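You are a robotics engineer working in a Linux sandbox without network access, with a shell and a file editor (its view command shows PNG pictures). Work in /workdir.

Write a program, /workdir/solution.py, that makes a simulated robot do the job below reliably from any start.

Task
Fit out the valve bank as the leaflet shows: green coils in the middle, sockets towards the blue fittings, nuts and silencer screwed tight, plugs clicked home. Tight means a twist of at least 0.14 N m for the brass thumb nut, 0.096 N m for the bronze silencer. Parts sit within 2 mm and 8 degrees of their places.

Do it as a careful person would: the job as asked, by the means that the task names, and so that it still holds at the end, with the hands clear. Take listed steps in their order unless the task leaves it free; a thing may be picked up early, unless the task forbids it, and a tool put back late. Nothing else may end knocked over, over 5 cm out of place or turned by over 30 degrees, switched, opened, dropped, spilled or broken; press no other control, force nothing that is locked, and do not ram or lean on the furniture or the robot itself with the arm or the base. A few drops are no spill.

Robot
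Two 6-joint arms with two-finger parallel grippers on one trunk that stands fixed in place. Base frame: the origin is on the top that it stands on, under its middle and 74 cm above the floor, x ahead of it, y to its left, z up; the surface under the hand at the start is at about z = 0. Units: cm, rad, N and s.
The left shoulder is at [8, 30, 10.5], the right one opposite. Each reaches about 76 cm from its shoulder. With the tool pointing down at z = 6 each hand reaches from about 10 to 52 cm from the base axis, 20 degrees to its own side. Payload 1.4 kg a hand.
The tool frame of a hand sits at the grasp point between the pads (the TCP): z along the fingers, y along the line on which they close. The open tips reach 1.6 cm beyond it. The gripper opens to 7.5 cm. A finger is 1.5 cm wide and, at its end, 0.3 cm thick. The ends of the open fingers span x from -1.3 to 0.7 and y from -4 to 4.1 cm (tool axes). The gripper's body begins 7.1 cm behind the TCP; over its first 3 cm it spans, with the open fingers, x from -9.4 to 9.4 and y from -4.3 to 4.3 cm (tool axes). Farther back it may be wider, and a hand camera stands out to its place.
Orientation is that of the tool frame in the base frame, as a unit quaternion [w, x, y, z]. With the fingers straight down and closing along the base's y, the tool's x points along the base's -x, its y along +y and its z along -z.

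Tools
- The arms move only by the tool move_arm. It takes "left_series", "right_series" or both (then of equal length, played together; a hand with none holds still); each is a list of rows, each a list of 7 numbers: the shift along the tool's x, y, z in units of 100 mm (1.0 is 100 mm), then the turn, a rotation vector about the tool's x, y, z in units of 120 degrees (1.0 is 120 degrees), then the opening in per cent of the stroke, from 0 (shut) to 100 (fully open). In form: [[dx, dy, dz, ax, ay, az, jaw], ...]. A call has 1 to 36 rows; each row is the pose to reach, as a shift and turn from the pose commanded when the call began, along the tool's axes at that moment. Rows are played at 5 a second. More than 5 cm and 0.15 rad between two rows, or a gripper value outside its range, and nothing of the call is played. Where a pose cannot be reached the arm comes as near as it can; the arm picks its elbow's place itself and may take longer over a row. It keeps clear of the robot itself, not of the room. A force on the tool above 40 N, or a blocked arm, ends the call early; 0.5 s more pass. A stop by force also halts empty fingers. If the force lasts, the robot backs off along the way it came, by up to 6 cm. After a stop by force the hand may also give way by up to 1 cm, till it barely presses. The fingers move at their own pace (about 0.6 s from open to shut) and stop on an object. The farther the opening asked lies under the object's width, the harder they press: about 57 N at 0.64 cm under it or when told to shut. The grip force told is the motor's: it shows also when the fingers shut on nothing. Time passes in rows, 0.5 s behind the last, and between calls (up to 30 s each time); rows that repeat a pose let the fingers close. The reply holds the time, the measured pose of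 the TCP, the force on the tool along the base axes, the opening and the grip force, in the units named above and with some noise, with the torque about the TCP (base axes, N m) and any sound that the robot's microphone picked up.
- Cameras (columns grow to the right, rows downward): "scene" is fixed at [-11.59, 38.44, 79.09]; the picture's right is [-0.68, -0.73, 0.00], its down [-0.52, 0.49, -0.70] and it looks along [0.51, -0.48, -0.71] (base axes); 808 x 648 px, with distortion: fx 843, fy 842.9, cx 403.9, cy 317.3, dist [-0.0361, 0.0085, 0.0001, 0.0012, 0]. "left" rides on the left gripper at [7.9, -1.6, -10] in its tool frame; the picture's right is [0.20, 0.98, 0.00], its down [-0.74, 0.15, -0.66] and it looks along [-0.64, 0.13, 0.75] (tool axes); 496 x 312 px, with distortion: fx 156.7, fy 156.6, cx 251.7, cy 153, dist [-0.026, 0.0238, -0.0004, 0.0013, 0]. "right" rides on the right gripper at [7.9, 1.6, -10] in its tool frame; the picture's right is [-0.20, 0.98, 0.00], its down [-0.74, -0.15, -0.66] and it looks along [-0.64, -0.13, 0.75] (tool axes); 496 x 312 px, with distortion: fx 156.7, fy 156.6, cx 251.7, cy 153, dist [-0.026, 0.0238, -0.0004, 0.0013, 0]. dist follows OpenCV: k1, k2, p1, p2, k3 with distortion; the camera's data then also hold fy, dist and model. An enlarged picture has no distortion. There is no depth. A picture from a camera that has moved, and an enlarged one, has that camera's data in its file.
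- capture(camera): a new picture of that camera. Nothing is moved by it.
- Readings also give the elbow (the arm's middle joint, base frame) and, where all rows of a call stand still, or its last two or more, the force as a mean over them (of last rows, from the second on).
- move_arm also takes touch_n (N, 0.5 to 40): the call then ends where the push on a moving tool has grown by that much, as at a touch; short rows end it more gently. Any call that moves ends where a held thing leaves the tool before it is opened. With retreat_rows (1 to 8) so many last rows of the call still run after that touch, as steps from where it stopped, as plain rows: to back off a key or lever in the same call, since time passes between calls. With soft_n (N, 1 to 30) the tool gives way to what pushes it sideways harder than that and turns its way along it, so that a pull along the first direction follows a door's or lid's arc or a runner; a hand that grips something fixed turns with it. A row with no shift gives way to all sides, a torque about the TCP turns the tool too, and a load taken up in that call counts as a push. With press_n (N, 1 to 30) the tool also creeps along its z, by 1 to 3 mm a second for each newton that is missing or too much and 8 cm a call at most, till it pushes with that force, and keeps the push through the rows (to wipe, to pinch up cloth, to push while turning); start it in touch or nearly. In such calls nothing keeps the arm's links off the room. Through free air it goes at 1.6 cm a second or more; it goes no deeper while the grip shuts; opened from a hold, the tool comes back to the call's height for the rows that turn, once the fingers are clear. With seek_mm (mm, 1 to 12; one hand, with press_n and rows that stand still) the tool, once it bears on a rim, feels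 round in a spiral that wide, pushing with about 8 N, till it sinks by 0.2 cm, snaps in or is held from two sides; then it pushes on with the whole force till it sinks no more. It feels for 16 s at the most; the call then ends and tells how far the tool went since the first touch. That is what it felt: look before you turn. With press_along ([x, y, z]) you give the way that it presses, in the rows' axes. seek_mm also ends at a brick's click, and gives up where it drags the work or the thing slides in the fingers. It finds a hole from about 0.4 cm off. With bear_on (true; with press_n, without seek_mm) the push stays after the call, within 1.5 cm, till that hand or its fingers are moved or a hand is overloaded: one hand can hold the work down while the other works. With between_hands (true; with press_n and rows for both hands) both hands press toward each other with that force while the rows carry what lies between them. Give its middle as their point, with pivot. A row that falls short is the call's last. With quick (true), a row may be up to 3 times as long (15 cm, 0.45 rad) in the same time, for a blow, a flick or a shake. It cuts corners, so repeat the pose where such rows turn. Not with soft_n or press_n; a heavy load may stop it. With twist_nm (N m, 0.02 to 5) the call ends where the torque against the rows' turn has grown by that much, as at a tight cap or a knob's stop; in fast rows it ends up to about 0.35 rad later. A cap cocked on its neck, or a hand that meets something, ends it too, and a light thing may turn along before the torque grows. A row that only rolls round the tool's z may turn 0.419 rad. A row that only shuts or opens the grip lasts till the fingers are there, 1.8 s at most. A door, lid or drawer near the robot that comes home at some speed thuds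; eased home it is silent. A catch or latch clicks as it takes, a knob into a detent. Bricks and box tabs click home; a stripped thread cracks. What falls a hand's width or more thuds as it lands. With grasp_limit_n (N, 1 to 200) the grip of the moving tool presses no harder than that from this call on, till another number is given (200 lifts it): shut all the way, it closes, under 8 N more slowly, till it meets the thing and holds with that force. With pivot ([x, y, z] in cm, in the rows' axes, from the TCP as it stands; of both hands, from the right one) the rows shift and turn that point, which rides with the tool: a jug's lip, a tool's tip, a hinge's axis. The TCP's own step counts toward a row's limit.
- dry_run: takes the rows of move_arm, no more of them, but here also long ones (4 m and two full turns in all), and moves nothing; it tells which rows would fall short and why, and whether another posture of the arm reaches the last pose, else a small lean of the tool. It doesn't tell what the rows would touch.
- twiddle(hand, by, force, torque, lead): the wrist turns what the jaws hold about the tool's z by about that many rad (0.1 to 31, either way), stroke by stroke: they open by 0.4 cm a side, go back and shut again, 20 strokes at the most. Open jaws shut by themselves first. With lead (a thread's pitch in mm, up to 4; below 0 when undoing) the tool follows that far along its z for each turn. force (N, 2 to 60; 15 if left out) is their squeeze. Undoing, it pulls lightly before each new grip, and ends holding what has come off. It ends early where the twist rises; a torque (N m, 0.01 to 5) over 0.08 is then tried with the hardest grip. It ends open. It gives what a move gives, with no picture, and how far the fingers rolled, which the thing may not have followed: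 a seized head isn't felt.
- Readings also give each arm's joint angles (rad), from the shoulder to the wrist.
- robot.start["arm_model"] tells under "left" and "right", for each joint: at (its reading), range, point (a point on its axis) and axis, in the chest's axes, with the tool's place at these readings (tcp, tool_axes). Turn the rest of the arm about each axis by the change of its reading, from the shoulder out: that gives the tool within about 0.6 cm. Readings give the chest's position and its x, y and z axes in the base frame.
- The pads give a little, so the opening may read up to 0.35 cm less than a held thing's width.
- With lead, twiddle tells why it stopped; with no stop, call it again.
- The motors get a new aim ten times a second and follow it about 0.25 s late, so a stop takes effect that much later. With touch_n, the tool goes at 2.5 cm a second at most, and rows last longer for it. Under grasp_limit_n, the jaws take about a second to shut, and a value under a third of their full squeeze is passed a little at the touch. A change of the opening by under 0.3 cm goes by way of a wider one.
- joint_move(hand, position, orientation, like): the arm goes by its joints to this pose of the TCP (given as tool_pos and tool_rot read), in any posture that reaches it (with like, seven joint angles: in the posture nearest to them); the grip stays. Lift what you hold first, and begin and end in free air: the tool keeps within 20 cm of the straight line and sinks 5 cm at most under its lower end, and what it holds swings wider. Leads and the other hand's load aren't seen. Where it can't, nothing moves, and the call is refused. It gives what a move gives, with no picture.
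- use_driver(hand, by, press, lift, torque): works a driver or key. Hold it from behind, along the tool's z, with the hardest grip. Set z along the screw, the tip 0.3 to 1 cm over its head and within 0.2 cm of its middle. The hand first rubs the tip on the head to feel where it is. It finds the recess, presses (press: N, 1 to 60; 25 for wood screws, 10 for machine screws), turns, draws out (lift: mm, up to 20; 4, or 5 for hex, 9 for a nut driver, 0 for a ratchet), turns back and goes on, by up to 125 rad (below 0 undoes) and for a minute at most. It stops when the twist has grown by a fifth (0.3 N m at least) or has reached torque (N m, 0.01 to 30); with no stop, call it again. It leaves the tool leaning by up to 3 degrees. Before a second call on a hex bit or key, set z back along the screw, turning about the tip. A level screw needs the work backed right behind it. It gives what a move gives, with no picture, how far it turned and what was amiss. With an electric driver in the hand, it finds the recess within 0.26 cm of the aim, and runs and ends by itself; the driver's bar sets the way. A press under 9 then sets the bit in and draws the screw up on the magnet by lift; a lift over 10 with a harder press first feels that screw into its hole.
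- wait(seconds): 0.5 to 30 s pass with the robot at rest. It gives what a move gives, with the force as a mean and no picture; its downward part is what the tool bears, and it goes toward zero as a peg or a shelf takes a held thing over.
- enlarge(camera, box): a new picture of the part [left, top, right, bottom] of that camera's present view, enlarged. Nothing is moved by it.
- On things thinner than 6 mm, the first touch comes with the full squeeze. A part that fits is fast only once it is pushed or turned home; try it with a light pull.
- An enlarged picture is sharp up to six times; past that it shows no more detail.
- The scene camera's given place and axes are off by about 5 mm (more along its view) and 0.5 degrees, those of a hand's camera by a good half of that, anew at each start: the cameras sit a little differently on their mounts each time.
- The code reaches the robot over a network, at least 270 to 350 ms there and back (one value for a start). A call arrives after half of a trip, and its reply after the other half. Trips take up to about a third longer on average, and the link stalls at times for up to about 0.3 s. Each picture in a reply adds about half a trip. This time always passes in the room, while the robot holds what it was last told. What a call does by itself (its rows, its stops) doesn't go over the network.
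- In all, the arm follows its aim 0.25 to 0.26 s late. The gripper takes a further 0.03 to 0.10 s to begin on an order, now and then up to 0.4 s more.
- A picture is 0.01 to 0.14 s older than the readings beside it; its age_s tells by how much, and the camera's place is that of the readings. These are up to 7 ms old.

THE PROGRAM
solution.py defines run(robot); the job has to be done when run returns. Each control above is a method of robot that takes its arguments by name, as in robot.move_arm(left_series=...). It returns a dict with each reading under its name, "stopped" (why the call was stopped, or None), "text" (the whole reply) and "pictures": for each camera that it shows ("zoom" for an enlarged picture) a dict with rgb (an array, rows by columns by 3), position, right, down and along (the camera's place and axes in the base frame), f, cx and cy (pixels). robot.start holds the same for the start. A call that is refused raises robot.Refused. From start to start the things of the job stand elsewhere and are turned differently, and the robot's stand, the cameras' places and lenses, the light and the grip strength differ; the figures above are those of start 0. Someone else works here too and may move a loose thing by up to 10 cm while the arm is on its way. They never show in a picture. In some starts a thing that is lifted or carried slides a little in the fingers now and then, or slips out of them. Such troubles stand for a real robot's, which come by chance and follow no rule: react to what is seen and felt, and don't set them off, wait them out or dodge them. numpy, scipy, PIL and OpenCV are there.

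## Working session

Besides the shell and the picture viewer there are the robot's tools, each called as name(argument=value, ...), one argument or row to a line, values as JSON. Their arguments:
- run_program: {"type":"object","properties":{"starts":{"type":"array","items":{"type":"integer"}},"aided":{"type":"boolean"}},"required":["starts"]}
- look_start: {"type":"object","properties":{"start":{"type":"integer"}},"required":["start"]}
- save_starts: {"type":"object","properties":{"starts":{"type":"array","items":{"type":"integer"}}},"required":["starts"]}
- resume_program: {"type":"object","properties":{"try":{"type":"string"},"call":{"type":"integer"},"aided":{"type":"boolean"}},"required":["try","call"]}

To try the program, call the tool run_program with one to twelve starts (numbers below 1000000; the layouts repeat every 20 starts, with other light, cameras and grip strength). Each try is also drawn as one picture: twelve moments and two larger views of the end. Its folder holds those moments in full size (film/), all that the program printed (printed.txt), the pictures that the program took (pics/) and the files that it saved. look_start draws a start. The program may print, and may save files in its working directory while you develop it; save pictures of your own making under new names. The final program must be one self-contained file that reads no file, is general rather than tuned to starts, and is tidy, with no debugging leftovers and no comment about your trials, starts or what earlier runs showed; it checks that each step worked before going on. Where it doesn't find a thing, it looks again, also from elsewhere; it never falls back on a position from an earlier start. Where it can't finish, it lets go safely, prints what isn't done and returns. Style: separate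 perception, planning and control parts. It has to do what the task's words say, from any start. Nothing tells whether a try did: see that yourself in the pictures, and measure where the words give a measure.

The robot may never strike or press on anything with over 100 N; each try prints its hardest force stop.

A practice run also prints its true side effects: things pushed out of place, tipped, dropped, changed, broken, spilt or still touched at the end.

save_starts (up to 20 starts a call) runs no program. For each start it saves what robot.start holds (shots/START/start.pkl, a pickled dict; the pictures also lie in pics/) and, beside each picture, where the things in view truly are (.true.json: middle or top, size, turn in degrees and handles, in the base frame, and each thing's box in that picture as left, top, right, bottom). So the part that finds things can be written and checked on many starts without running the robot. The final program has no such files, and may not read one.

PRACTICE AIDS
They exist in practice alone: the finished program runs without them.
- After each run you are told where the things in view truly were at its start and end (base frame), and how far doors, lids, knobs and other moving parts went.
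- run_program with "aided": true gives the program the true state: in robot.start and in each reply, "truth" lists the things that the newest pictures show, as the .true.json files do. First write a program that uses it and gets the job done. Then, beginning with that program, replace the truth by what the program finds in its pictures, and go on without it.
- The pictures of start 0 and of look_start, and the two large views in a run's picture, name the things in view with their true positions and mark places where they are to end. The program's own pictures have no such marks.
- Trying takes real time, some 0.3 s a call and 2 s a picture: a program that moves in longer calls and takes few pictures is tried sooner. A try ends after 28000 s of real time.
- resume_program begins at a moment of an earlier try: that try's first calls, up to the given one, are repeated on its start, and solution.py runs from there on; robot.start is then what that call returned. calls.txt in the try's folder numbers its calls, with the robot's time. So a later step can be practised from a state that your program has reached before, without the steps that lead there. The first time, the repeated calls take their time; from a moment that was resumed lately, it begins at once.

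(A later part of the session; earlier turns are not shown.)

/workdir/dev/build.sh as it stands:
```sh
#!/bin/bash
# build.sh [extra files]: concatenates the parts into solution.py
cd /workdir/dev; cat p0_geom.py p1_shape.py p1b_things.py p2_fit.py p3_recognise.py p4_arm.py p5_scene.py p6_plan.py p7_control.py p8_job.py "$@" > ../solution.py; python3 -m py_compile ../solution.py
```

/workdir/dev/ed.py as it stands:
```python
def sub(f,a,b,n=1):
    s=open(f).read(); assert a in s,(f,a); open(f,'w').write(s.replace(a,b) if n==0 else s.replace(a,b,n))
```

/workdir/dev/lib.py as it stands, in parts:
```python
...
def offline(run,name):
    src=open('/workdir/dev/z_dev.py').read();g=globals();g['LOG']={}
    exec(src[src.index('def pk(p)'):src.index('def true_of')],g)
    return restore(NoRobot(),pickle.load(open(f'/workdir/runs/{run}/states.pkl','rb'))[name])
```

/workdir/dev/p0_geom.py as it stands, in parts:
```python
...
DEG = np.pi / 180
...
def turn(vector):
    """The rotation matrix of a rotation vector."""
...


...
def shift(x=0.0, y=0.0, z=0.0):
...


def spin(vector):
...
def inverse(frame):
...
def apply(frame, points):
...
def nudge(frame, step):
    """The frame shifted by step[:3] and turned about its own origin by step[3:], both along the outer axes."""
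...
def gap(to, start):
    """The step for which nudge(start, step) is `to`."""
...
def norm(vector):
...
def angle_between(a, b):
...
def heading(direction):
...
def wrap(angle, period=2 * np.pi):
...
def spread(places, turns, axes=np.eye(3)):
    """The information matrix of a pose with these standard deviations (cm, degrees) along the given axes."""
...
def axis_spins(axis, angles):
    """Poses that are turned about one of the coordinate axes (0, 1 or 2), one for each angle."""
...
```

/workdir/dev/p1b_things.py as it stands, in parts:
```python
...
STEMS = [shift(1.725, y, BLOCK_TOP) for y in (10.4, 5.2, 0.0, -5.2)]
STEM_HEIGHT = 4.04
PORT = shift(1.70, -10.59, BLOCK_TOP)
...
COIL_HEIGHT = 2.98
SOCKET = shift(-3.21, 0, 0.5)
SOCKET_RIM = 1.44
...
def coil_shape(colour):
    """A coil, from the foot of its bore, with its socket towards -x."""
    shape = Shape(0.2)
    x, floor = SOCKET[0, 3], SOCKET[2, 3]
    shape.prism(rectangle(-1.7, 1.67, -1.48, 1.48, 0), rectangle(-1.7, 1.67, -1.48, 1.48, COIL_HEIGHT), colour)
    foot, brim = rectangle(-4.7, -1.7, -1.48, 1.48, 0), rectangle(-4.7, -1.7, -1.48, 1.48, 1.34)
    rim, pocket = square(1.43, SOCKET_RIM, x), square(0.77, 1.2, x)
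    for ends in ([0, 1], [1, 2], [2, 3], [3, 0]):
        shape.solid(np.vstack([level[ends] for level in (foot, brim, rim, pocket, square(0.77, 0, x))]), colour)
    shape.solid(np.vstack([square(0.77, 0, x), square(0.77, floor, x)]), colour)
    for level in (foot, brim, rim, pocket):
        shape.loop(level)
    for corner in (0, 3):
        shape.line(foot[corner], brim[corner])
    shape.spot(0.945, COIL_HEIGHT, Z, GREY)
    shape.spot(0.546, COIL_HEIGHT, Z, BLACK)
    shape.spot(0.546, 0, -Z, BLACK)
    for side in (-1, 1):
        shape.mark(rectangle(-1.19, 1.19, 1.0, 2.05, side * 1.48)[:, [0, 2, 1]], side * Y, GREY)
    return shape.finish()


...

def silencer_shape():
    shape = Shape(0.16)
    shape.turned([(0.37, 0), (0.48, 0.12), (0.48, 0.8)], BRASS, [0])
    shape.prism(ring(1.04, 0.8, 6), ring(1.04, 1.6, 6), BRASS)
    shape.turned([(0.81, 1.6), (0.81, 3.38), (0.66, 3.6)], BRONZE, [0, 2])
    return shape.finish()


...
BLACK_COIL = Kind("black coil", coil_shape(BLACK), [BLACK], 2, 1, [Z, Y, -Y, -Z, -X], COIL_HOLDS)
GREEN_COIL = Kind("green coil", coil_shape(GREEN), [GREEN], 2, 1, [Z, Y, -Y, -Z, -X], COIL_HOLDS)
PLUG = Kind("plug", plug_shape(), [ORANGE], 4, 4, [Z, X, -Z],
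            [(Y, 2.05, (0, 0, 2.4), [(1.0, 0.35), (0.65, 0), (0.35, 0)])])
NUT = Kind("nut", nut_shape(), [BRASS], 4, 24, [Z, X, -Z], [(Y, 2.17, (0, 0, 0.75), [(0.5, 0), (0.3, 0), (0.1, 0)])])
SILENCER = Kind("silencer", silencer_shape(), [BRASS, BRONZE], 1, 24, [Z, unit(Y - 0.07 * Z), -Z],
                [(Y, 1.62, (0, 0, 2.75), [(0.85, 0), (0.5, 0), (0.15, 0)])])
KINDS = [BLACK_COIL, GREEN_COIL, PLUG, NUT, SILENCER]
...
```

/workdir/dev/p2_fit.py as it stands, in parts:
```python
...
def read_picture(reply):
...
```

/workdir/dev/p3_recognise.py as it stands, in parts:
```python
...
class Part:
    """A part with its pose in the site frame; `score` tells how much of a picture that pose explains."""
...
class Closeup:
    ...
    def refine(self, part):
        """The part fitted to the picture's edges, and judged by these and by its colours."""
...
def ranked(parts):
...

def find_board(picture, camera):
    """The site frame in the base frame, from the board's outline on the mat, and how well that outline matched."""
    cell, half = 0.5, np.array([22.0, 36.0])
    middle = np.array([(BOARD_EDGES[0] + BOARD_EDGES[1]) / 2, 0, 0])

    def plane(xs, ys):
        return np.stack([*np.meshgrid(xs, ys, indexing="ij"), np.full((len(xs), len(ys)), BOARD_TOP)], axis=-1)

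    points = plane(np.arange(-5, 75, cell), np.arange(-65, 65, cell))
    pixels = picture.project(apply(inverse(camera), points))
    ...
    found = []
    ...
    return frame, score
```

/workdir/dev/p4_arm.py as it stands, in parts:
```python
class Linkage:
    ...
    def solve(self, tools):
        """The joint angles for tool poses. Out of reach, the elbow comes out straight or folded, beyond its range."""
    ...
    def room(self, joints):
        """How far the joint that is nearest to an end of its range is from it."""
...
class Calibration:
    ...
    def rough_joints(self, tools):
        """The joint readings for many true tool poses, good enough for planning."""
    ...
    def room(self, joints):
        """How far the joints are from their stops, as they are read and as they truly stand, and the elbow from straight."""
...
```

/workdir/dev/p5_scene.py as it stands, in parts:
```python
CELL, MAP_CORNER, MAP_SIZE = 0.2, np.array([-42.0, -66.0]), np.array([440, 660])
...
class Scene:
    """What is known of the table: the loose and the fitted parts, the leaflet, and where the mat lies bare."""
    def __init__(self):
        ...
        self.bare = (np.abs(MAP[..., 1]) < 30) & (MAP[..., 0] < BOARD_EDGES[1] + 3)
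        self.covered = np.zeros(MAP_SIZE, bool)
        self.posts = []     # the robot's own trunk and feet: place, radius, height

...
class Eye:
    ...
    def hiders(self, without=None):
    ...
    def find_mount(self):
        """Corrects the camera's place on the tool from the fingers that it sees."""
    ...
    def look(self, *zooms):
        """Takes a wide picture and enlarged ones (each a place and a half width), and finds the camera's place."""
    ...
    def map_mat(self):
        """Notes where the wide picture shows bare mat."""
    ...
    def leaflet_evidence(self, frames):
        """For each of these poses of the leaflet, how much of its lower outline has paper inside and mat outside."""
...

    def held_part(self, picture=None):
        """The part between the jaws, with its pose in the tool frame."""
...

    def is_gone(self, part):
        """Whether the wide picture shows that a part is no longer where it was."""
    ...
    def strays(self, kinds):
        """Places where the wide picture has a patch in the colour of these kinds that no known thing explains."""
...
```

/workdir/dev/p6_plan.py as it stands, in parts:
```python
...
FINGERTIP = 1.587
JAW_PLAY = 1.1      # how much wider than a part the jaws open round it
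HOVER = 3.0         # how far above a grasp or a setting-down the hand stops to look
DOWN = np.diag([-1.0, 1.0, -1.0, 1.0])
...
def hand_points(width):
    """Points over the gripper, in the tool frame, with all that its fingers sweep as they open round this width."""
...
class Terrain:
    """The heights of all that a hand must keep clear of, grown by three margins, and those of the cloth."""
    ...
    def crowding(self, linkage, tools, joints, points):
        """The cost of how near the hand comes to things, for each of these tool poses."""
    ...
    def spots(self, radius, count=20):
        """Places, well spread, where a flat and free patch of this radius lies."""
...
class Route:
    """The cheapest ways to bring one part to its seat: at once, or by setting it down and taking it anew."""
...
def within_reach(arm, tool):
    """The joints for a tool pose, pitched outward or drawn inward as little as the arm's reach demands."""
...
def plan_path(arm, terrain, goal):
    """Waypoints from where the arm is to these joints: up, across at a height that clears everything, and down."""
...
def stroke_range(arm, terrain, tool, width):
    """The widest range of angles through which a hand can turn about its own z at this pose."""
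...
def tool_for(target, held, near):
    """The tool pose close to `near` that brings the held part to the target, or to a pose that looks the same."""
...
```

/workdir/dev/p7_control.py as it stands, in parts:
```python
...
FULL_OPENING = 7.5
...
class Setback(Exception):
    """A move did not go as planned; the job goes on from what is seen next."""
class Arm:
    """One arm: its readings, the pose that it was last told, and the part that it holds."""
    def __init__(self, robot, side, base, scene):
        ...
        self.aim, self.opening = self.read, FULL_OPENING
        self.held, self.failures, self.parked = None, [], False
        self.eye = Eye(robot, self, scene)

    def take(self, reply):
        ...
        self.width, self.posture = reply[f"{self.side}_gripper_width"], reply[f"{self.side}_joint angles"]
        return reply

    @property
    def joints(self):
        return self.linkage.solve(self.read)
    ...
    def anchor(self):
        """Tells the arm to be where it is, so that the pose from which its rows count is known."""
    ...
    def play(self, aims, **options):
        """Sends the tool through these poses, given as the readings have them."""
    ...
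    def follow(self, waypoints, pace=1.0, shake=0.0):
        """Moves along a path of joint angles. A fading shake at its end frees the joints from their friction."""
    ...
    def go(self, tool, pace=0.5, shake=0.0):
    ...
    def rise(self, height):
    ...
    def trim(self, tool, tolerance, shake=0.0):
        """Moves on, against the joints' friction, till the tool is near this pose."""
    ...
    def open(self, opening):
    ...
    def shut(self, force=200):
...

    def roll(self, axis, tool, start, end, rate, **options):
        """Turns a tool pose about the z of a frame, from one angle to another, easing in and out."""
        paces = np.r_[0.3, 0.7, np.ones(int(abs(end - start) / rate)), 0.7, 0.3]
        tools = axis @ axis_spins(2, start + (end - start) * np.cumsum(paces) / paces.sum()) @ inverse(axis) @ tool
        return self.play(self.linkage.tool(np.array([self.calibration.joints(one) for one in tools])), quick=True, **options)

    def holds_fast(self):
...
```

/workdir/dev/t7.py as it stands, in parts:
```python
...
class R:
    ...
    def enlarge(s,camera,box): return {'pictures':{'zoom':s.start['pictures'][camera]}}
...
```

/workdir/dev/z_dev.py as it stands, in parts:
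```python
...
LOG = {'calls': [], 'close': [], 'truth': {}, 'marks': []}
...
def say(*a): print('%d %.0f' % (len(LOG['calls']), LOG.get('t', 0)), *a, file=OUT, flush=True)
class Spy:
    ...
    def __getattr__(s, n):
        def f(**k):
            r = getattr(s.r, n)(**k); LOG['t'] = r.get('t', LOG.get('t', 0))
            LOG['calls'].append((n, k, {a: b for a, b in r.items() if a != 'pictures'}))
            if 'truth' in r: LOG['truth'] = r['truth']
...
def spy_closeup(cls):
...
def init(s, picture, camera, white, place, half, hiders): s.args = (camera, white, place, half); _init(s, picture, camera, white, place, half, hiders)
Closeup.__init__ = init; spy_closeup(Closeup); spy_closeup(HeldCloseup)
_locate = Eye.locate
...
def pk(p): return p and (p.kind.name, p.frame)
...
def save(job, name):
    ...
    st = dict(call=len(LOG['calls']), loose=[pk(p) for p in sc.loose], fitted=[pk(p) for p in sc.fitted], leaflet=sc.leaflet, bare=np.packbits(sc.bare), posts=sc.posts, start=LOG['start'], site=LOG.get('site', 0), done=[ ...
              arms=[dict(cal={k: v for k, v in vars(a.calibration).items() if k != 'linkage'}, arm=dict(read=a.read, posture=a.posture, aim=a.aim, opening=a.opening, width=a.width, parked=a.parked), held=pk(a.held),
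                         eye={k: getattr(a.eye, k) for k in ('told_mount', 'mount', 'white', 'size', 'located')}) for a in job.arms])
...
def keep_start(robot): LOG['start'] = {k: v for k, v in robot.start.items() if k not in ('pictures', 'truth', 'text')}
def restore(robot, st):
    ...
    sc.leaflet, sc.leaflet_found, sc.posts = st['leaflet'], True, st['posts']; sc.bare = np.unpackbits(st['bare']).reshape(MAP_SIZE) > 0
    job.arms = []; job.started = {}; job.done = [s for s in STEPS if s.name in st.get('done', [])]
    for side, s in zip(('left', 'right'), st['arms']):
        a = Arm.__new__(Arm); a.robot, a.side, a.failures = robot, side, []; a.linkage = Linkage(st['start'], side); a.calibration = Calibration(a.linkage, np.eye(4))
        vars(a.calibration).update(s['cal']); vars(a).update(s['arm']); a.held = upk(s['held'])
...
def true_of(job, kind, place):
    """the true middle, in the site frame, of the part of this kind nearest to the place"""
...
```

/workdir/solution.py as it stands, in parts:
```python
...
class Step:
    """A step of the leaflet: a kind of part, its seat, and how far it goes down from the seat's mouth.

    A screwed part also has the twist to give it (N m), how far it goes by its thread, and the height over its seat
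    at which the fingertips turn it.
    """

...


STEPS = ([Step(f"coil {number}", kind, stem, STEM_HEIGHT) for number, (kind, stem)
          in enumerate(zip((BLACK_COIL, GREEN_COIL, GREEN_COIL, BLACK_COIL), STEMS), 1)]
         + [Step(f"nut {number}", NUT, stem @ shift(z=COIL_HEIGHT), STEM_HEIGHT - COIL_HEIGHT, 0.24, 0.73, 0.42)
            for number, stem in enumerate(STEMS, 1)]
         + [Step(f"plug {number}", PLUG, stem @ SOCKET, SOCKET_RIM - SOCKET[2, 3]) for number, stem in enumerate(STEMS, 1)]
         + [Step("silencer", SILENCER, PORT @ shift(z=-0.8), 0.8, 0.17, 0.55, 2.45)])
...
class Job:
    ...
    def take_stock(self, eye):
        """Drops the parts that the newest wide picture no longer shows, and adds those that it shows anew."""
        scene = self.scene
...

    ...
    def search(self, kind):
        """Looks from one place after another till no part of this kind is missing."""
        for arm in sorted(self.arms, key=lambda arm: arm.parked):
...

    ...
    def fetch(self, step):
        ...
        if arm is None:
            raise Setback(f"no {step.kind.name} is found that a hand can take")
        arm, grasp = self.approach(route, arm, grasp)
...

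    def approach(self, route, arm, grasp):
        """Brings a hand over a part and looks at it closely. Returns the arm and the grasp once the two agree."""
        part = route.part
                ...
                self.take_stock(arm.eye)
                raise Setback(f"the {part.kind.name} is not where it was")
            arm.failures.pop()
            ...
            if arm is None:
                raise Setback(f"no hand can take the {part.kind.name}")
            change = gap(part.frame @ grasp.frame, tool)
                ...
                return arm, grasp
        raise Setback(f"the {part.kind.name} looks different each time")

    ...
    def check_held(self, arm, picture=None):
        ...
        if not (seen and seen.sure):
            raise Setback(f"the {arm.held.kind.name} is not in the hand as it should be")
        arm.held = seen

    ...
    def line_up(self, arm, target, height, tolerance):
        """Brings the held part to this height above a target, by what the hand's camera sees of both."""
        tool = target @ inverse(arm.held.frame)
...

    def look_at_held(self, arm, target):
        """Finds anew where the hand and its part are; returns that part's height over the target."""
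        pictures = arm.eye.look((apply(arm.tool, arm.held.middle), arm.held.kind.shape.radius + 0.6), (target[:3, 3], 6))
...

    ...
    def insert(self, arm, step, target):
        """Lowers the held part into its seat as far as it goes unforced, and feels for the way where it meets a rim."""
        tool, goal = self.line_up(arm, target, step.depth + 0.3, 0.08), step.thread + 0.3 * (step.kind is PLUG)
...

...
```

View /workdir/start0/pics/000_scene.png

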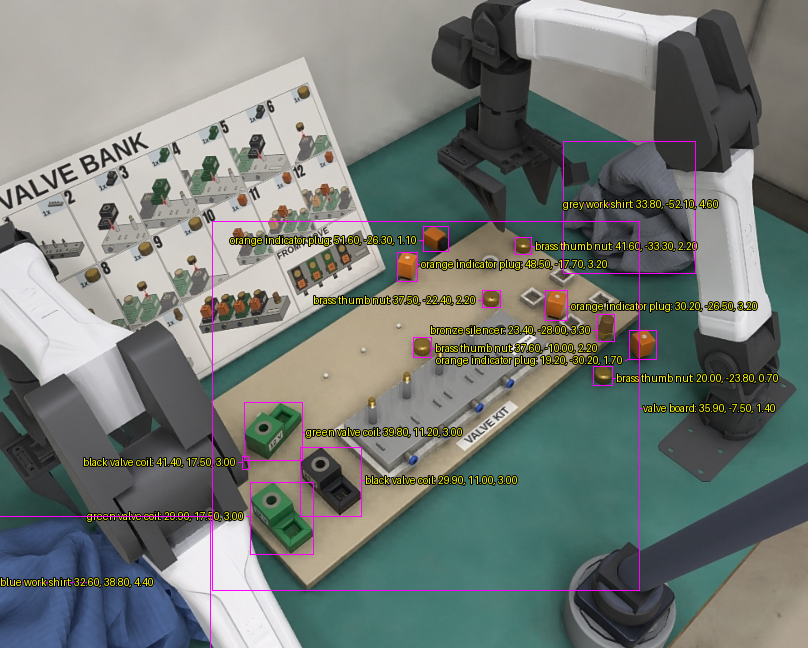

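```bash
cd /workdir/dev; cp p8_job.py old_p8.py; python3 - <<'E'
from ed import sub
sub('p1b_things.py','SOCKET = shift(-3.21, 0, 0.5)','SOCKET = shift(-3.21, 0, 0.68)')
sub('p1b_things.py','x, floor = SOCKET[0, 3], SOCKET[2, 3]','x, floor = SOCKET[0, 3], 0.5')
sub('p3_recognise.py','''def find_board(picture, camera):''','''class SeatCloseup(Closeup):
    """A closeup of a part on a stem or in a socket, which leaves it free to stand higher than its seat."""

    def belief(self, part):
        return spread((0.06, 0.06, 0.4), (2, 2, 6), self.into[:3, :3]), 1.0

    def recognise(self, kinds, expected=None):
        yaws = (0, 15, 30, 45) if expected.kind is SILENCER else (0,)
        return ranked(self.refine(Part(expected.kind, expected.frame @ shift(z=height) @ spin(Z * yaw * DEG)))
                      for height in (0, 0.25, 0.5, 0.8) for yaw in yaws)[0]


def find_board(picture, camera):''')
sub('p5_scene.py','''    def held_part(self, picture=None):''','''    def seated_part(self, part):
        """What a new look shows of a part that should be on its seat."""
        half = part.kind.shape.radius + 1
        picture, _ = self.look((part.middle, half + 0.3), (part.frame[:3, 3], 6))
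        closeup = SeatCloseup(picture, self.camera, self.white, part.middle, half, self.hiders(part))
        return closeup.recognise([part.kind], part)

    def held_part(self, picture=None):''')
sub('p5_scene.py','''        self.covered = np.zeros(MAP_SIZE, bool)
''','')
sub('p7_control.py','''        self.held, self.failures, self.parked = None, [], False
''','''        self.held, self.failures, self.parked, self.snapped = None, [], False, False
''')
sub('p7_control.py','''        return reply

    @property
    def joints(self):''','''        if any(sound in str(reply.get("heard")) for sound in ("snap", "click")):
            self.snapped = True
        return reply

    @property
    def joints(self):''')
sub('p7_control.py','''    def roll(self, axis, tool, start, end, rate, **options):
        """Turns a tool pose about the z of a frame, from one angle to another, easing in and out."""
        paces = np.r_[0.3, 0.7, np.ones(int(abs(end - start) / rate)), 0.7, 0.3]
        tools = axis @ axis_spins(2, start + (end - start) * np.cumsum(paces) / paces.sum()) @ inverse(axis) @ tool
        return self.play(self.linkage.tool(np.array([self.calibration.joints(one) for one in tools])), quick=True, **options)
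''','''    def roll(self, axis, tool, end, rate, **options):
        """Turns a tool pose clockwise about the z of a frame, from where the hand is to this angle.

        Returns whether the turn was stopped on the way.
        """
        around = heading(tool[:3, 0]) - heading(self.calibration.tool(self.linkage.solve(self.aim))[:3, 0])
        rolled = self.linkage.solve(self.aim)[5] - self.calibration.joints(tool)[5]
        start = rolled + wrap(around - rolled)
        paces = np.r_[0.3, 0.7, np.ones(int(abs(end - start) / rate)), 0.7, 0.3]
        tools = axis @ axis_spins(2, -start - (end - start) * np.cumsum(paces) / paces.sum()) @ inverse(axis) @ tool
        joints = np.array([self.calibration.joints(one) for one in tools])
        return bool(self.play(self.linkage.tool(joints), quick=True, **options)["stopped"])

    def press(self, force, rows, **options):
        self.play([self.aim] * rows, press_n=force, **options)
''')
E
cat > p8_job.py <<'E'


class Step:
    """A step of the leaflet: a kind of part, its seat, and how far it goes down from the seat's mouth.

    `catch` is the height over the seat at which a thread or a latch takes the part. A screwed part also has the
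    twist to give it (N m), and the height over its seat at which the fingertips turn it.
    """

    def __init__(self, name, kind, seat, depth, catch=0.0, torque=0.0, tips=0.0):
        self.name, self.kind, self.seat, self.depth = name, kind, seat, depth
        self.catch, self.torque, self.tips = catch, torque, tips


STEPS = ([Step(f"coil {number}", kind, stem, STEM_HEIGHT) for number, (kind, stem)
          in enumerate(zip((BLACK_COIL, GREEN_COIL, GREEN_COIL, BLACK_COIL), STEMS), 1)]
         + [Step(f"nut {number}", NUT, stem @ shift(z=COIL_HEIGHT), STEM_HEIGHT - COIL_HEIGHT, 0.73, 0.24, 0.42)
            for number, stem in enumerate(STEMS, 1)]
         + [Step(f"plug {number}", PLUG, stem @ SOCKET, 0.8, 0.2) for number, stem in enumerate(STEMS, 1)]
         + [Step("silencer", SILENCER, PORT @ shift(z=-0.8), 0.8, 0.55, 0.17, 2.45)])
LOOKALIKES = [[BLACK_COIL], [GREEN_COIL], [PLUG], [NUT, SILENCER]]
SURVEY_VIEWS = [(-4, 12, 17, 0), (9, 15, 16, 0), (7, 27, 19, 0), (-12, 19, 17, 0)]
SEARCH_VIEWS = [(-8, 4, 14, 0), (12, 8, 12, -50), (14, 22, 12, -80), (14, 22, 12, 60), (-2, 8, 14, -80), (-10, 14, 14, -90),
                (-10, 24, 14, 70), (3, 27, 20, 70), (-16, 22, 12, 0), (20, 25, 12, 0)]
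PATIENCE = 12       # setbacks in one step after which the job is given up
EMPTY = 0.8         # jaws that close farther than this hold nothing


class Job:
    def __init__(self, robot):
        self.robot, self.scene = robot, Scene()
        width, height = np.shape(robot.start["pictures"]["scene"]["rgb"])[1::-1]
        site, _ = find_board(*read_picture(robot.enlarge(camera="scene", box=[0, 0, width, height])))
        self.arms = [Arm(robot, side, inverse(site), self.scene) for side in ("left", "right")]
        self.place_posts(inverse(site))
        self.leaflet_poses = np.array([shift(x, y) @ spin(Z * yaw * DEG) for x in np.arange(20, 30, 0.3)
                                       for y in np.arange(-22, 22, 0.6) for yaw in np.arange(-6, 6.1, 1.5)])
        self.leaflet_votes = np.zeros(len(self.leaflet_poses))
        self.route, self.tries = None, 0    # the plan for the part in hand, and how often it was offered to its seat
        self.started = None                 # the arm and the part that it has left on the present step's seat
        self.done = []

    def place_posts(self, base):
        self.scene.posts = [(apply(base, (0, 0, 0)), 6.5, 60)]
        self.scene.posts += [(apply(base, arm.linkage.foot), 5.5, 13) for arm in self.arms]

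    # ---- Moving about

    def travel(self, arm, goal, shake=0.0):
        for other in self.arms:
            if other is not arm:
                self.park(other)
        arm.follow(plan_path(arm, Terrain(self.scene), goal)[1:], shake=shake)

    def park(self, arm):
        if not arm.parked:
            outward = spin(Z * np.sign(arm.linkage.foot[1]) * 25 * DEG)
            rest = arm.calibration.base @ shift(*arm.linkage.foot[:2]) @ outward @ shift(27, 0, 22) @ DOWN
            arm.follow(plan_path(arm, Terrain(self.scene), within_reach(arm, rest))[1:])
            arm.parked = True

    # ---- Finding the parts

    def missing(self, kind):
        parts = self.scene.loose + self.scene.fitted + [arm.held for arm in self.arms if arm.held]
        return kind.count - sum(part.kind is kind for part in parts)

    def take_stock(self, eye, keep=None):
        """Drops the parts that the newest wide picture no longer shows, and adds those that it shows anew."""
        scene = self.scene
        if not eye.located:
            return
        scene.loose = [part for part in scene.loose if part is keep or not eye.is_gone(part)]
        for kinds in LOOKALIKES:
            for place in eye.strays(kinds)[:6]:
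                if any(self.missing(kind) > 0 for kind in kinds):
                    part = eye.closeup(kinds, place)
                    if part.sure and all(norm(part.middle - other.middle) > 1.2 for other in scene.loose + scene.fitted):
                        scene.loose.append(part)

    def view_from(self, arm, x, y, z, yaw):
        side = np.sign(arm.linkage.foot[1])
        self.travel(arm, within_reach(arm, shift(x, side * y, z) @ spin(Z * side * yaw * DEG) @ DOWN))

    def survey(self):
        for arm in self.arms:
            arm.anchor()
        for arm in self.arms:
            for number, view in enumerate(SURVEY_VIEWS):
                arm.opening = 3.0 if number % 2 else FULL_OPENING
                self.view_from(arm, *view)
                if number < 2:
                    arm.eye.find_mount()
                arm.eye.look()
                arm.eye.map_mat()
                self.leaflet_votes += arm.eye.leaflet_evidence(self.leaflet_poses)
                self.scene.leaflet = self.leaflet_poses[self.leaflet_votes.argmax()]
                self.place_posts(nudge(arm.calibration.base, arm.calibration.values[18:24]))
                self.take_stock(arm.eye)
        self.scene.leaflet_found = True

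    def search(self, kind):
        """Looks from one place after another till no part of this kind is missing."""
        for arm in sorted(self.arms, key=lambda arm: arm.parked):
            for view in SURVEY_VIEWS + SEARCH_VIEWS:
                if self.missing(kind) <= 0:
                    return
                arm.opening = FULL_OPENING
                self.view_from(arm, *view)
                arm.eye.look()
                self.take_stock(arm.eye)

    # ---- Taking a part

    def fetch(self, step):
        """Takes up the part for this step that is easiest to bring to its seat."""
        if not any(part.kind is step.kind for part in self.scene.loose):
            self.search(step.kind)
        routes = [Route(self.arms, self.scene, part, step) for part in self.scene.loose if part.kind is step.kind]
        choices = [(*route.pick(route.part.frame), route) for route in routes]
        _, arm, grasp, self.route = min(choices, key=lambda choice: choice[0], default=(None,) * 4)
        if arm is None:
            raise Setback(f"no {step.kind.name} is found that a hand can take")
        self.tries = 0
        self.pick(self.route.part, *self.approach(self.route, arm, grasp))

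    def approach(self, route, arm, grasp):
        """Brings a hand over a part and looks at it closely. Returns the arm and the grasp once the two agree."""
        part = route.part
        for _ in range(4):
            tool = part.frame @ grasp.frame
            arm.opening = grasp.width + JAW_PLAY
            arm.failures.append(tool)
            self.travel(arm, within_reach(arm, shift(z=HOVER) @ tool), shake=1)
            picture, = arm.eye.look((part.middle, part.kind.shape.radius + 1.3))
            seen = arm.eye.closeup([part.kind], part.middle, picture, part)
            if not seen.sure:
                self.scene.loose.remove(part)
                raise Setback(f"the {part.kind.name} is not where it was")
            arm.failures.pop()
            part.frame, looked = seen.frame, arm
            self.take_stock(arm.eye, part)
            route.terrain = Terrain(self.scene, part)
            _, arm, grasp = route.pick(part.frame, (arm, tool))
            if arm is None:
                raise Setback(f"no hand can take the {part.kind.name}")
            change = gap(part.frame @ grasp.frame, tool)
            if arm is looked and norm(change[:3]) < 1.0 and norm(change[3:]) < 12 * DEG:
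                return arm, grasp
        raise Setback(f"the {part.kind.name} looks different each time")

    def pick(self, part, arm, grasp):
        tool = part.frame @ grasp.frame
        arm.opening = grasp.width + JAW_PLAY
        arm.failures.append(tool)
        arm.follow([arm.calibration.joints(shift(z=height) @ tool) for height in (HOVER - 0.6, 1.2, 0.2)], 0.3)
        arm.trim(tool, 0.12)
        miss = (inverse(tool) @ arm.tool)[:3, 3]
        arm.shut()
        self.scene.loose.remove(part)
        arm.held = Part(part.kind, shift(-miss[0], 0, -miss[2]) @ inverse(grasp.frame))
        arm.rise(HOVER)
        self.check_held(arm)
        arm.failures.pop()

    def check_held(self, arm, picture=None):
        seen = arm.eye.held_part(picture) if arm.width > EMPTY else None
        arm.held.sure = bool(seen and seen.sure)
        if not arm.held.sure:
            raise Setback(f"the {arm.held.kind.name} is not in the hand as it should be")
        arm.held = seen

    # ---- Bringing it to its seat

    def deliver(self, arm, step):
        """Brings the held part to its seat, or to a place from which a better hold can be had."""
        target, at_seat = self.route.place(arm) if arm.held.sure and self.tries < 3 else (None, False)
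        if target is None:
            self.put_aside(arm)
        elif not at_seat:
            self.set_down(arm, target)
        else:
            self.tries += 1
            arm.snapped = False
            self.insert(arm, step, target)
            if step.torque:
                self.start_thread(arm, step)
            elif step.catch:
                self.click(arm, step)
            self.leave(arm, step)

    def line_up(self, arm, target, height, tolerance):
        """Brings the held part to this height above a target, by what the hand's camera sees of both."""
        planned = tool = target @ inverse(arm.held.frame)
        self.travel(arm, within_reach(arm, shift(z=height + 0.5) @ tool), shake=1)
        for _ in range(3):
            self.look_at_held(arm, target)
            tool = tool_for(target, arm.held, tool)
            if norm(gap(tool, planned)[:3]) > 0.6 or norm(gap(tool, planned)[3:]) > 7 * DEG:
                raise Setback(f"the {arm.held.kind.name} has moved in the fingers")
            miss = gap(shift(z=height) @ tool, arm.tool)
            arm.trim(shift(z=height) @ tool, tolerance, shake=1)
            if norm(miss[:2]) < 0.3 and norm(miss[3:]) < 1.5 * DEG:
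                break
        return tool

    def look_at_held(self, arm, target):
        """Finds anew where the hand and its part are; returns that part's height over the target."""
        pictures = arm.eye.look((apply(arm.tool, arm.held.middle), arm.held.kind.shape.radius + 0.6), (target[:3, 3], 6))
        self.check_held(arm, pictures[0])
        return (arm.tool @ arm.held.frame)[2, 3] - target[2, 3]

    def let_go(self, arm):
        part = Part(arm.held.kind, arm.tool @ arm.held.frame)
        arm.held = None
        arm.open(min(arm.width + JAW_PLAY, FULL_OPENING))
        return part

    def set_down(self, arm, target):
        tool = self.line_up(arm, target, 0.8, 0.2)
        arm.go(shift(z=-0.15) @ tool, 0.1)
        self.scene.loose.append(self.let_go(arm))
        arm.rise(HOVER)

    def put_aside(self, arm):
        """Lowers whatever the hand holds on to a free patch till it touches, and lets go."""
        reach = arm.held.kind.shape.radius
        tool = free_tool(arm, Terrain(self.scene), reach + 1)
        self.travel(arm, within_reach(arm, shift(z=2 * reach) @ tool))
        for height in np.arange(2 * reach - 0.4, -0.7, -0.4):
            arm.go(shift(z=height) @ tool, 0.1)
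            if arm.tool[2, 3] > tool[2, 3] + height + 0.4:
                break
        self.let_go(arm)
        arm.rise(HOVER + 1)
        arm.eye.look()
        self.take_stock(arm.eye)

    def insert(self, arm, step, target):
        """Lowers the held part into its seat as far as it goes unforced, and feels for the way where it meets a rim."""
        tool = self.line_up(arm, target, step.depth + 0.3, 0.08)
        for _ in range(3):
            height = arm.tool[2, 3] - tool[2, 3]
            for level in np.linspace(height, step.catch - 0.25, 2 + int(height - step.catch))[1:]:
                arm.go(shift(z=level) @ tool, 0.12)
                if arm.tool[2, 3] - tool[2, 3] > level + 0.7:
                    break
            if step.torque or self.look_at_held(arm, target) > step.catch + 0.2:
                arm.press(8, 3, seek_mm=3)
            if self.look_at_held(arm, target) < step.catch + 0.25:
                return
            tool = tool_for(target, arm.held, tool)
        raise Setback(f"the {step.kind.name} does not go into its seat")

    def click(self, arm, step):
        for force in (10, 16, 24):
            if not arm.snapped:
                arm.press(force, 8)
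        if not (arm.snapped or arm.holds_fast()):
            raise Setback(f"the {step.kind.name} has not clicked")

    def start_thread(self, arm, step):
        tool = shift(z=-0.3) @ arm.tool
        last = stroke_range(arm, Terrain(self.scene), tool, round(arm.width, 1))[1]
        arm.roll(step.seat, tool, min(last, 1.5), 0.14, twist_nm=step.torque)
        if not arm.holds_fast():
            raise Setback(f"the thread of the {step.kind.name} has not caught")

    def leave(self, arm, step):
        self.let_go(arm)
        self.started = arm, Part(step.kind, step.seat)
        self.scene.fitted.append(self.started[1])

    # ---- Making it fast

    def screw(self, arm, step, part):
        """Turns a part on its thread, stroke by stroke, till it bears the twist."""
        width = part.kind.holds[0][1]
        tool = step.seat @ shift(z=step.tips + FINGERTIP) @ DOWN
        first, last = stroke_range(arm, Terrain(self.scene, part), tool, width)
        middle = (first + last) / 2
        arm.opening = width + 1.4
        if norm(gap(tool, arm.tool)[:3]) > 1.5:
            self.travel(arm, within_reach(arm, shift(z=2) @ tool @ spin(Z * middle)), shake=1)
            arm.eye.look()
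            arm.go(tool @ spin(Z * middle), 0.2)
        for _ in range(int(70 / max(last - first, 1))):
            if self.stroke(arm, step, tool, first, last, 40, 0.28, 0.6 * step.torque):
                if self.stroke(arm, step, tool, middle - 0.4, middle + 0.5, 200, 0.05, step.torque):
                    return True
            if arm.gripped < EMPTY:
                break
        return False

    def stroke(self, arm, step, tool, first, last, squeeze, rate, twist):
        """Goes back with open jaws, grips, turns and opens. Returns whether the twist stopped the turn."""
        opening = arm.opening
        arm.roll(step.seat, shift(z=0.1) @ tool, first, 0.28)
        arm.eye.look()
        arm.shut(squeeze)
        arm.gripped = arm.width
        stopped = arm.width > EMPTY and arm.roll(step.seat, tool, last, rate, twist_nm=twist)
        arm.open(opening)
        return stopped

    def secure(self, step):
        """Tightens the part that was left on the seat, if it is screwed, and looks whether it sits as it should."""
        arm, part = self.started
        tight = not step.torque or self.screw(arm, step, part)
        arm.rise(2.5)
        seen = arm.eye.seated_part(part)
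        if seen.sure and tight and abs(gap(seen.frame, step.seat)[2]) < 0.2:
            self.started = None
            self.done.append(step)
            return
        if not (seen.sure and step.torque):
            self.started = None
            self.scene.fitted.remove(part)
            self.scene.loose += [seen] if seen.sure else []
        raise Setback(f"the {step.kind.name} does not sit as it should")

    # ---- The whole job

    def recover(self, step):
        """Brings the working hand out of contact after a setback, and looks where things are now."""
        for arm in self.arms:
            if arm.parked:
                continue
            if arm.held and arm.width < EMPTY:
                arm.held = None
            elif arm.held and norm((arm.tool @ arm.held.frame - step.seat)[:3, 3]) < step.depth and arm.holds_fast():
                self.leave(arm, step)
            elif not arm.held and arm.opening == 0:
                arm.open(min(arm.width + JAW_PLAY, FULL_OPENING))
            arm.rise(float(np.clip(13 - arm.tool[2, 3], 0.5, 5)))
            if not arm.held:
                arm.open(FULL_OPENING)
            arm.eye.look()
            self.take_stock(arm.eye)
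            if arm.held:
                self.check_held(arm)

    def advance(self, step):
        """Does the next thing that this step needs."""
        carriers = [arm for arm in self.arms if arm.held]
        if not self.scene.leaflet_found:
            self.survey()
        elif self.started:
            self.secure(step)
        elif carriers:
            self.deliver(carriers[0], step)
        else:
            self.fetch(step)

    def complete(self, step):
        """Works at a step till it is done or patience runs out."""
        setbacks = 0
        for _ in range(4 * PATIENCE):
            try:
                self.advance(step)
            except (Setback, self.robot.Refused) as setback:
                print(f"{step.name}: {setback}")
                setbacks += 1
                with contextlib.suppress(Setback, self.robot.Refused):
                    self.recover(step)
            if step in self.done or setbacks > PATIENCE:
                break
        return step in self.done

    def withdraw(self):
        """Puts down what a hand still holds, and takes both hands away from the work."""
        for arm in sorted(self.arms, key=lambda arm: arm.parked):
            with contextlib.suppress(Setback, self.robot.Refused):
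                if arm.held:
                    self.put_aside(arm)
                self.park(arm)


def run(robot):
    job = Job(robot)
    for step in STEPS:
        if not job.complete(step):
            break
    job.withdraw()
    left = [step.name for step in STEPS if step not in job.done]
    print(f"Not done: {', '.join(left)}." if left else "The valve bank is fitted out.")
E
cat >> p6_plan.py <<'E'


def free_tool(arm, terrain, radius):
    """An upright tool pose near the present one, with the fingertips on a free patch of this radius."""
    tools = np.array([shift(*spot + FINGERTIP * Z) @ spin(Z * yaw) @ DOWN for spot in terrain.spots(radius, 40)
                      for yaw in np.arange(-90, 91, 30) * DEG])
    above = shift(z=1.5) @ tools
    joints = arm.calibration.rough_joints(above)
    costs = terrain.crowding(arm.linkage, above, joints, hand_points(round(arm.width, 1)))
    costs += 0.02 * np.linalg.norm(tools[:, :3, 3] - arm.tool[:3, 3], axis=1) + 100 * (arm.calibration.room(joints) < 0.1)
    return tools[costs.argmin()]
E
python3 - <<'E'
import re
s=open('/workdir/dev/z_dev.py').read()
s=s.replace("spy_closeup(Closeup); spy_closeup(HeldCloseup)","spy_closeup(Closeup); spy_closeup(HeldCloseup); spy_closeup(SeatCloseup)")
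s=s.replace("job.started = {};","job.started = None; job.route = None; job.tries = 0;")
s=s.replace("a.robot, a.side, a.failures = robot, side, [];","a.robot, a.side, a.failures, a.snapped = robot, side, [], False;")
s=s.replace("parked=a.parked), held=pk(a.held),","parked=a.parked), held=pk(a.held), failures=a.failures,")
s+='''
import builtins
def print(*a): say('!!', *a); builtins.print(*a)
def spy_job(name, after):
    f = getattr(Job, name)
    def g(job, *a, **k):
        r = f(job, *a, **k); after(job, r, *a); return r
    setattr(Job, name, g)
def held_truth(job, arm):
    est = apply(arm.tool, arm.held.middle); t = true_of(job, arm.held.kind, est)
    return ('est', est) + (('err', est - t[0], 'tilt', t[1], 'yaw', t[2]) if t else ())
def stock(job):
    out = []
    for p in job.scene.loose:
        t = true_of(job, p.kind, p.middle); out.append('%s %s %.0f e%.1f' % (p.kind.name[:3], p.middle.round(0), angle_between(p.frame[:3, 2], Z) / DEG, norm(t[0] - p.middle) if t else -1))
    return out
spy_job('survey', lambda job, r: (say('survey missing', [job.missing(k) for k in KINDS], 'leaflet', job.scene.leaflet[:2, 3], stock(job)), save(job, 'survey')))
spy_job('pick', lambda job, r, part, arm, grasp: say('# picked', arm.side, part.kind.name, part.middle, 'lean %.0f' % (angle_between((part.frame @ grasp.frame)[:3, 2], -Z) / DEG), 'w', arm.width, *held_truth(job, arm)))
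spy_job('line_up', lambda job, r, arm, target, h, tol: say('# lined', target[:3, 3], 'lean %.0f' % (angle_between(r[:3, 2], -Z) / DEG), *held_truth(job, arm)))
spy_job('look_at_held', lambda job, r, arm, target: say('height %.2f' % r, *held_truth(job, arm)))
spy_job('insert', lambda job, r, arm, step, target: say('# inserted', step.name, *held_truth(job, arm)))
spy_job('set_down', lambda job, r, arm, target: (say('# set down', target[:3, 3], 'tilt %.0f' % (angle_between(target[:3, 2], Z) / DEG)), save(job, 'down %d' % len(LOG['calls']))))
spy_job('put_aside', lambda job, r, arm: say('# put aside'))
spy_job('stroke', lambda job, r, arm, step, tool, first, last, *a: say('stroke %.1f %.1f' % (first, last), r, 'w', arm.gripped, 'off', gap(arm.tool, tool)[:3], true_of(job, step.kind, step.seat[:3, 3])))
spy_job('secure', lambda job, r, step: (say('# DONE', step.name, true_of(job, step.kind, apply(step.seat, step.kind.shape.middle))), save(job, step.name)))
spy_job('recover', lambda job, r, step: (say('# recovered; missing', [job.missing(k) for k in KINDS]), save(job, 'rec %d' % len(LOG['calls'])) if not job.started and not any(a.held for a in job.arms) else 0))
_fast = Arm.holds_fast
def holds_fast(s):
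    n = len(LOG['marks']); z = s.tool[2, 3]; r = _fast(s); say('# fast', r, '%.2f' % (LOG['marks'][n][5][2, 3] - z)); return r
Arm.holds_fast = holds_fast
_pick = Route.pick
def rpick(s, frame, preferred=None):
    t = time.process_time(); r = _pick(s, frame, preferred); say('route', s.part.middle, 'cost %.2f' % r[0], r[1] and r[1].side, 'cpu %.1f' % (time.process_time() - t)); return r
Route.pick = rpick
whole = run
def go_on(job, steps=None):
    for step in steps or STEPS:
        if step not in job.done and not job.complete(step): break
    job.withdraw(); print('done', len(job.done))
@dev
def run(robot):
    keep_start(robot); LOG['truth'] = robot.start.get('truth'); true_of(None, NUT, 0); whole(robot)
'''
open('/workdir/dev/z_dev.py','w').write(s)
E
./build.sh z_dev.py && echo ok
```

```text
ok
```

```bash
cd /workdir/dev; python3 - <<'E'
from ed import sub
sub('p7_control.py','''        around = heading(tool[:3, 0]) - heading(self.calibration.tool(self.linkage.solve(self.aim))[:3, 0])
        rolled = self.linkage.solve(self.aim)[5] - self.calibration.joints(tool)[5]
        start = rolled + wrap(around - rolled)
''','''        start = wrap(heading(tool[:3, 0]) - heading(self.calibration.tool(self.linkage.solve(self.aim))[:3, 0]))
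''')
E
./build.sh z_dev.py
```

```text
(no output)
```

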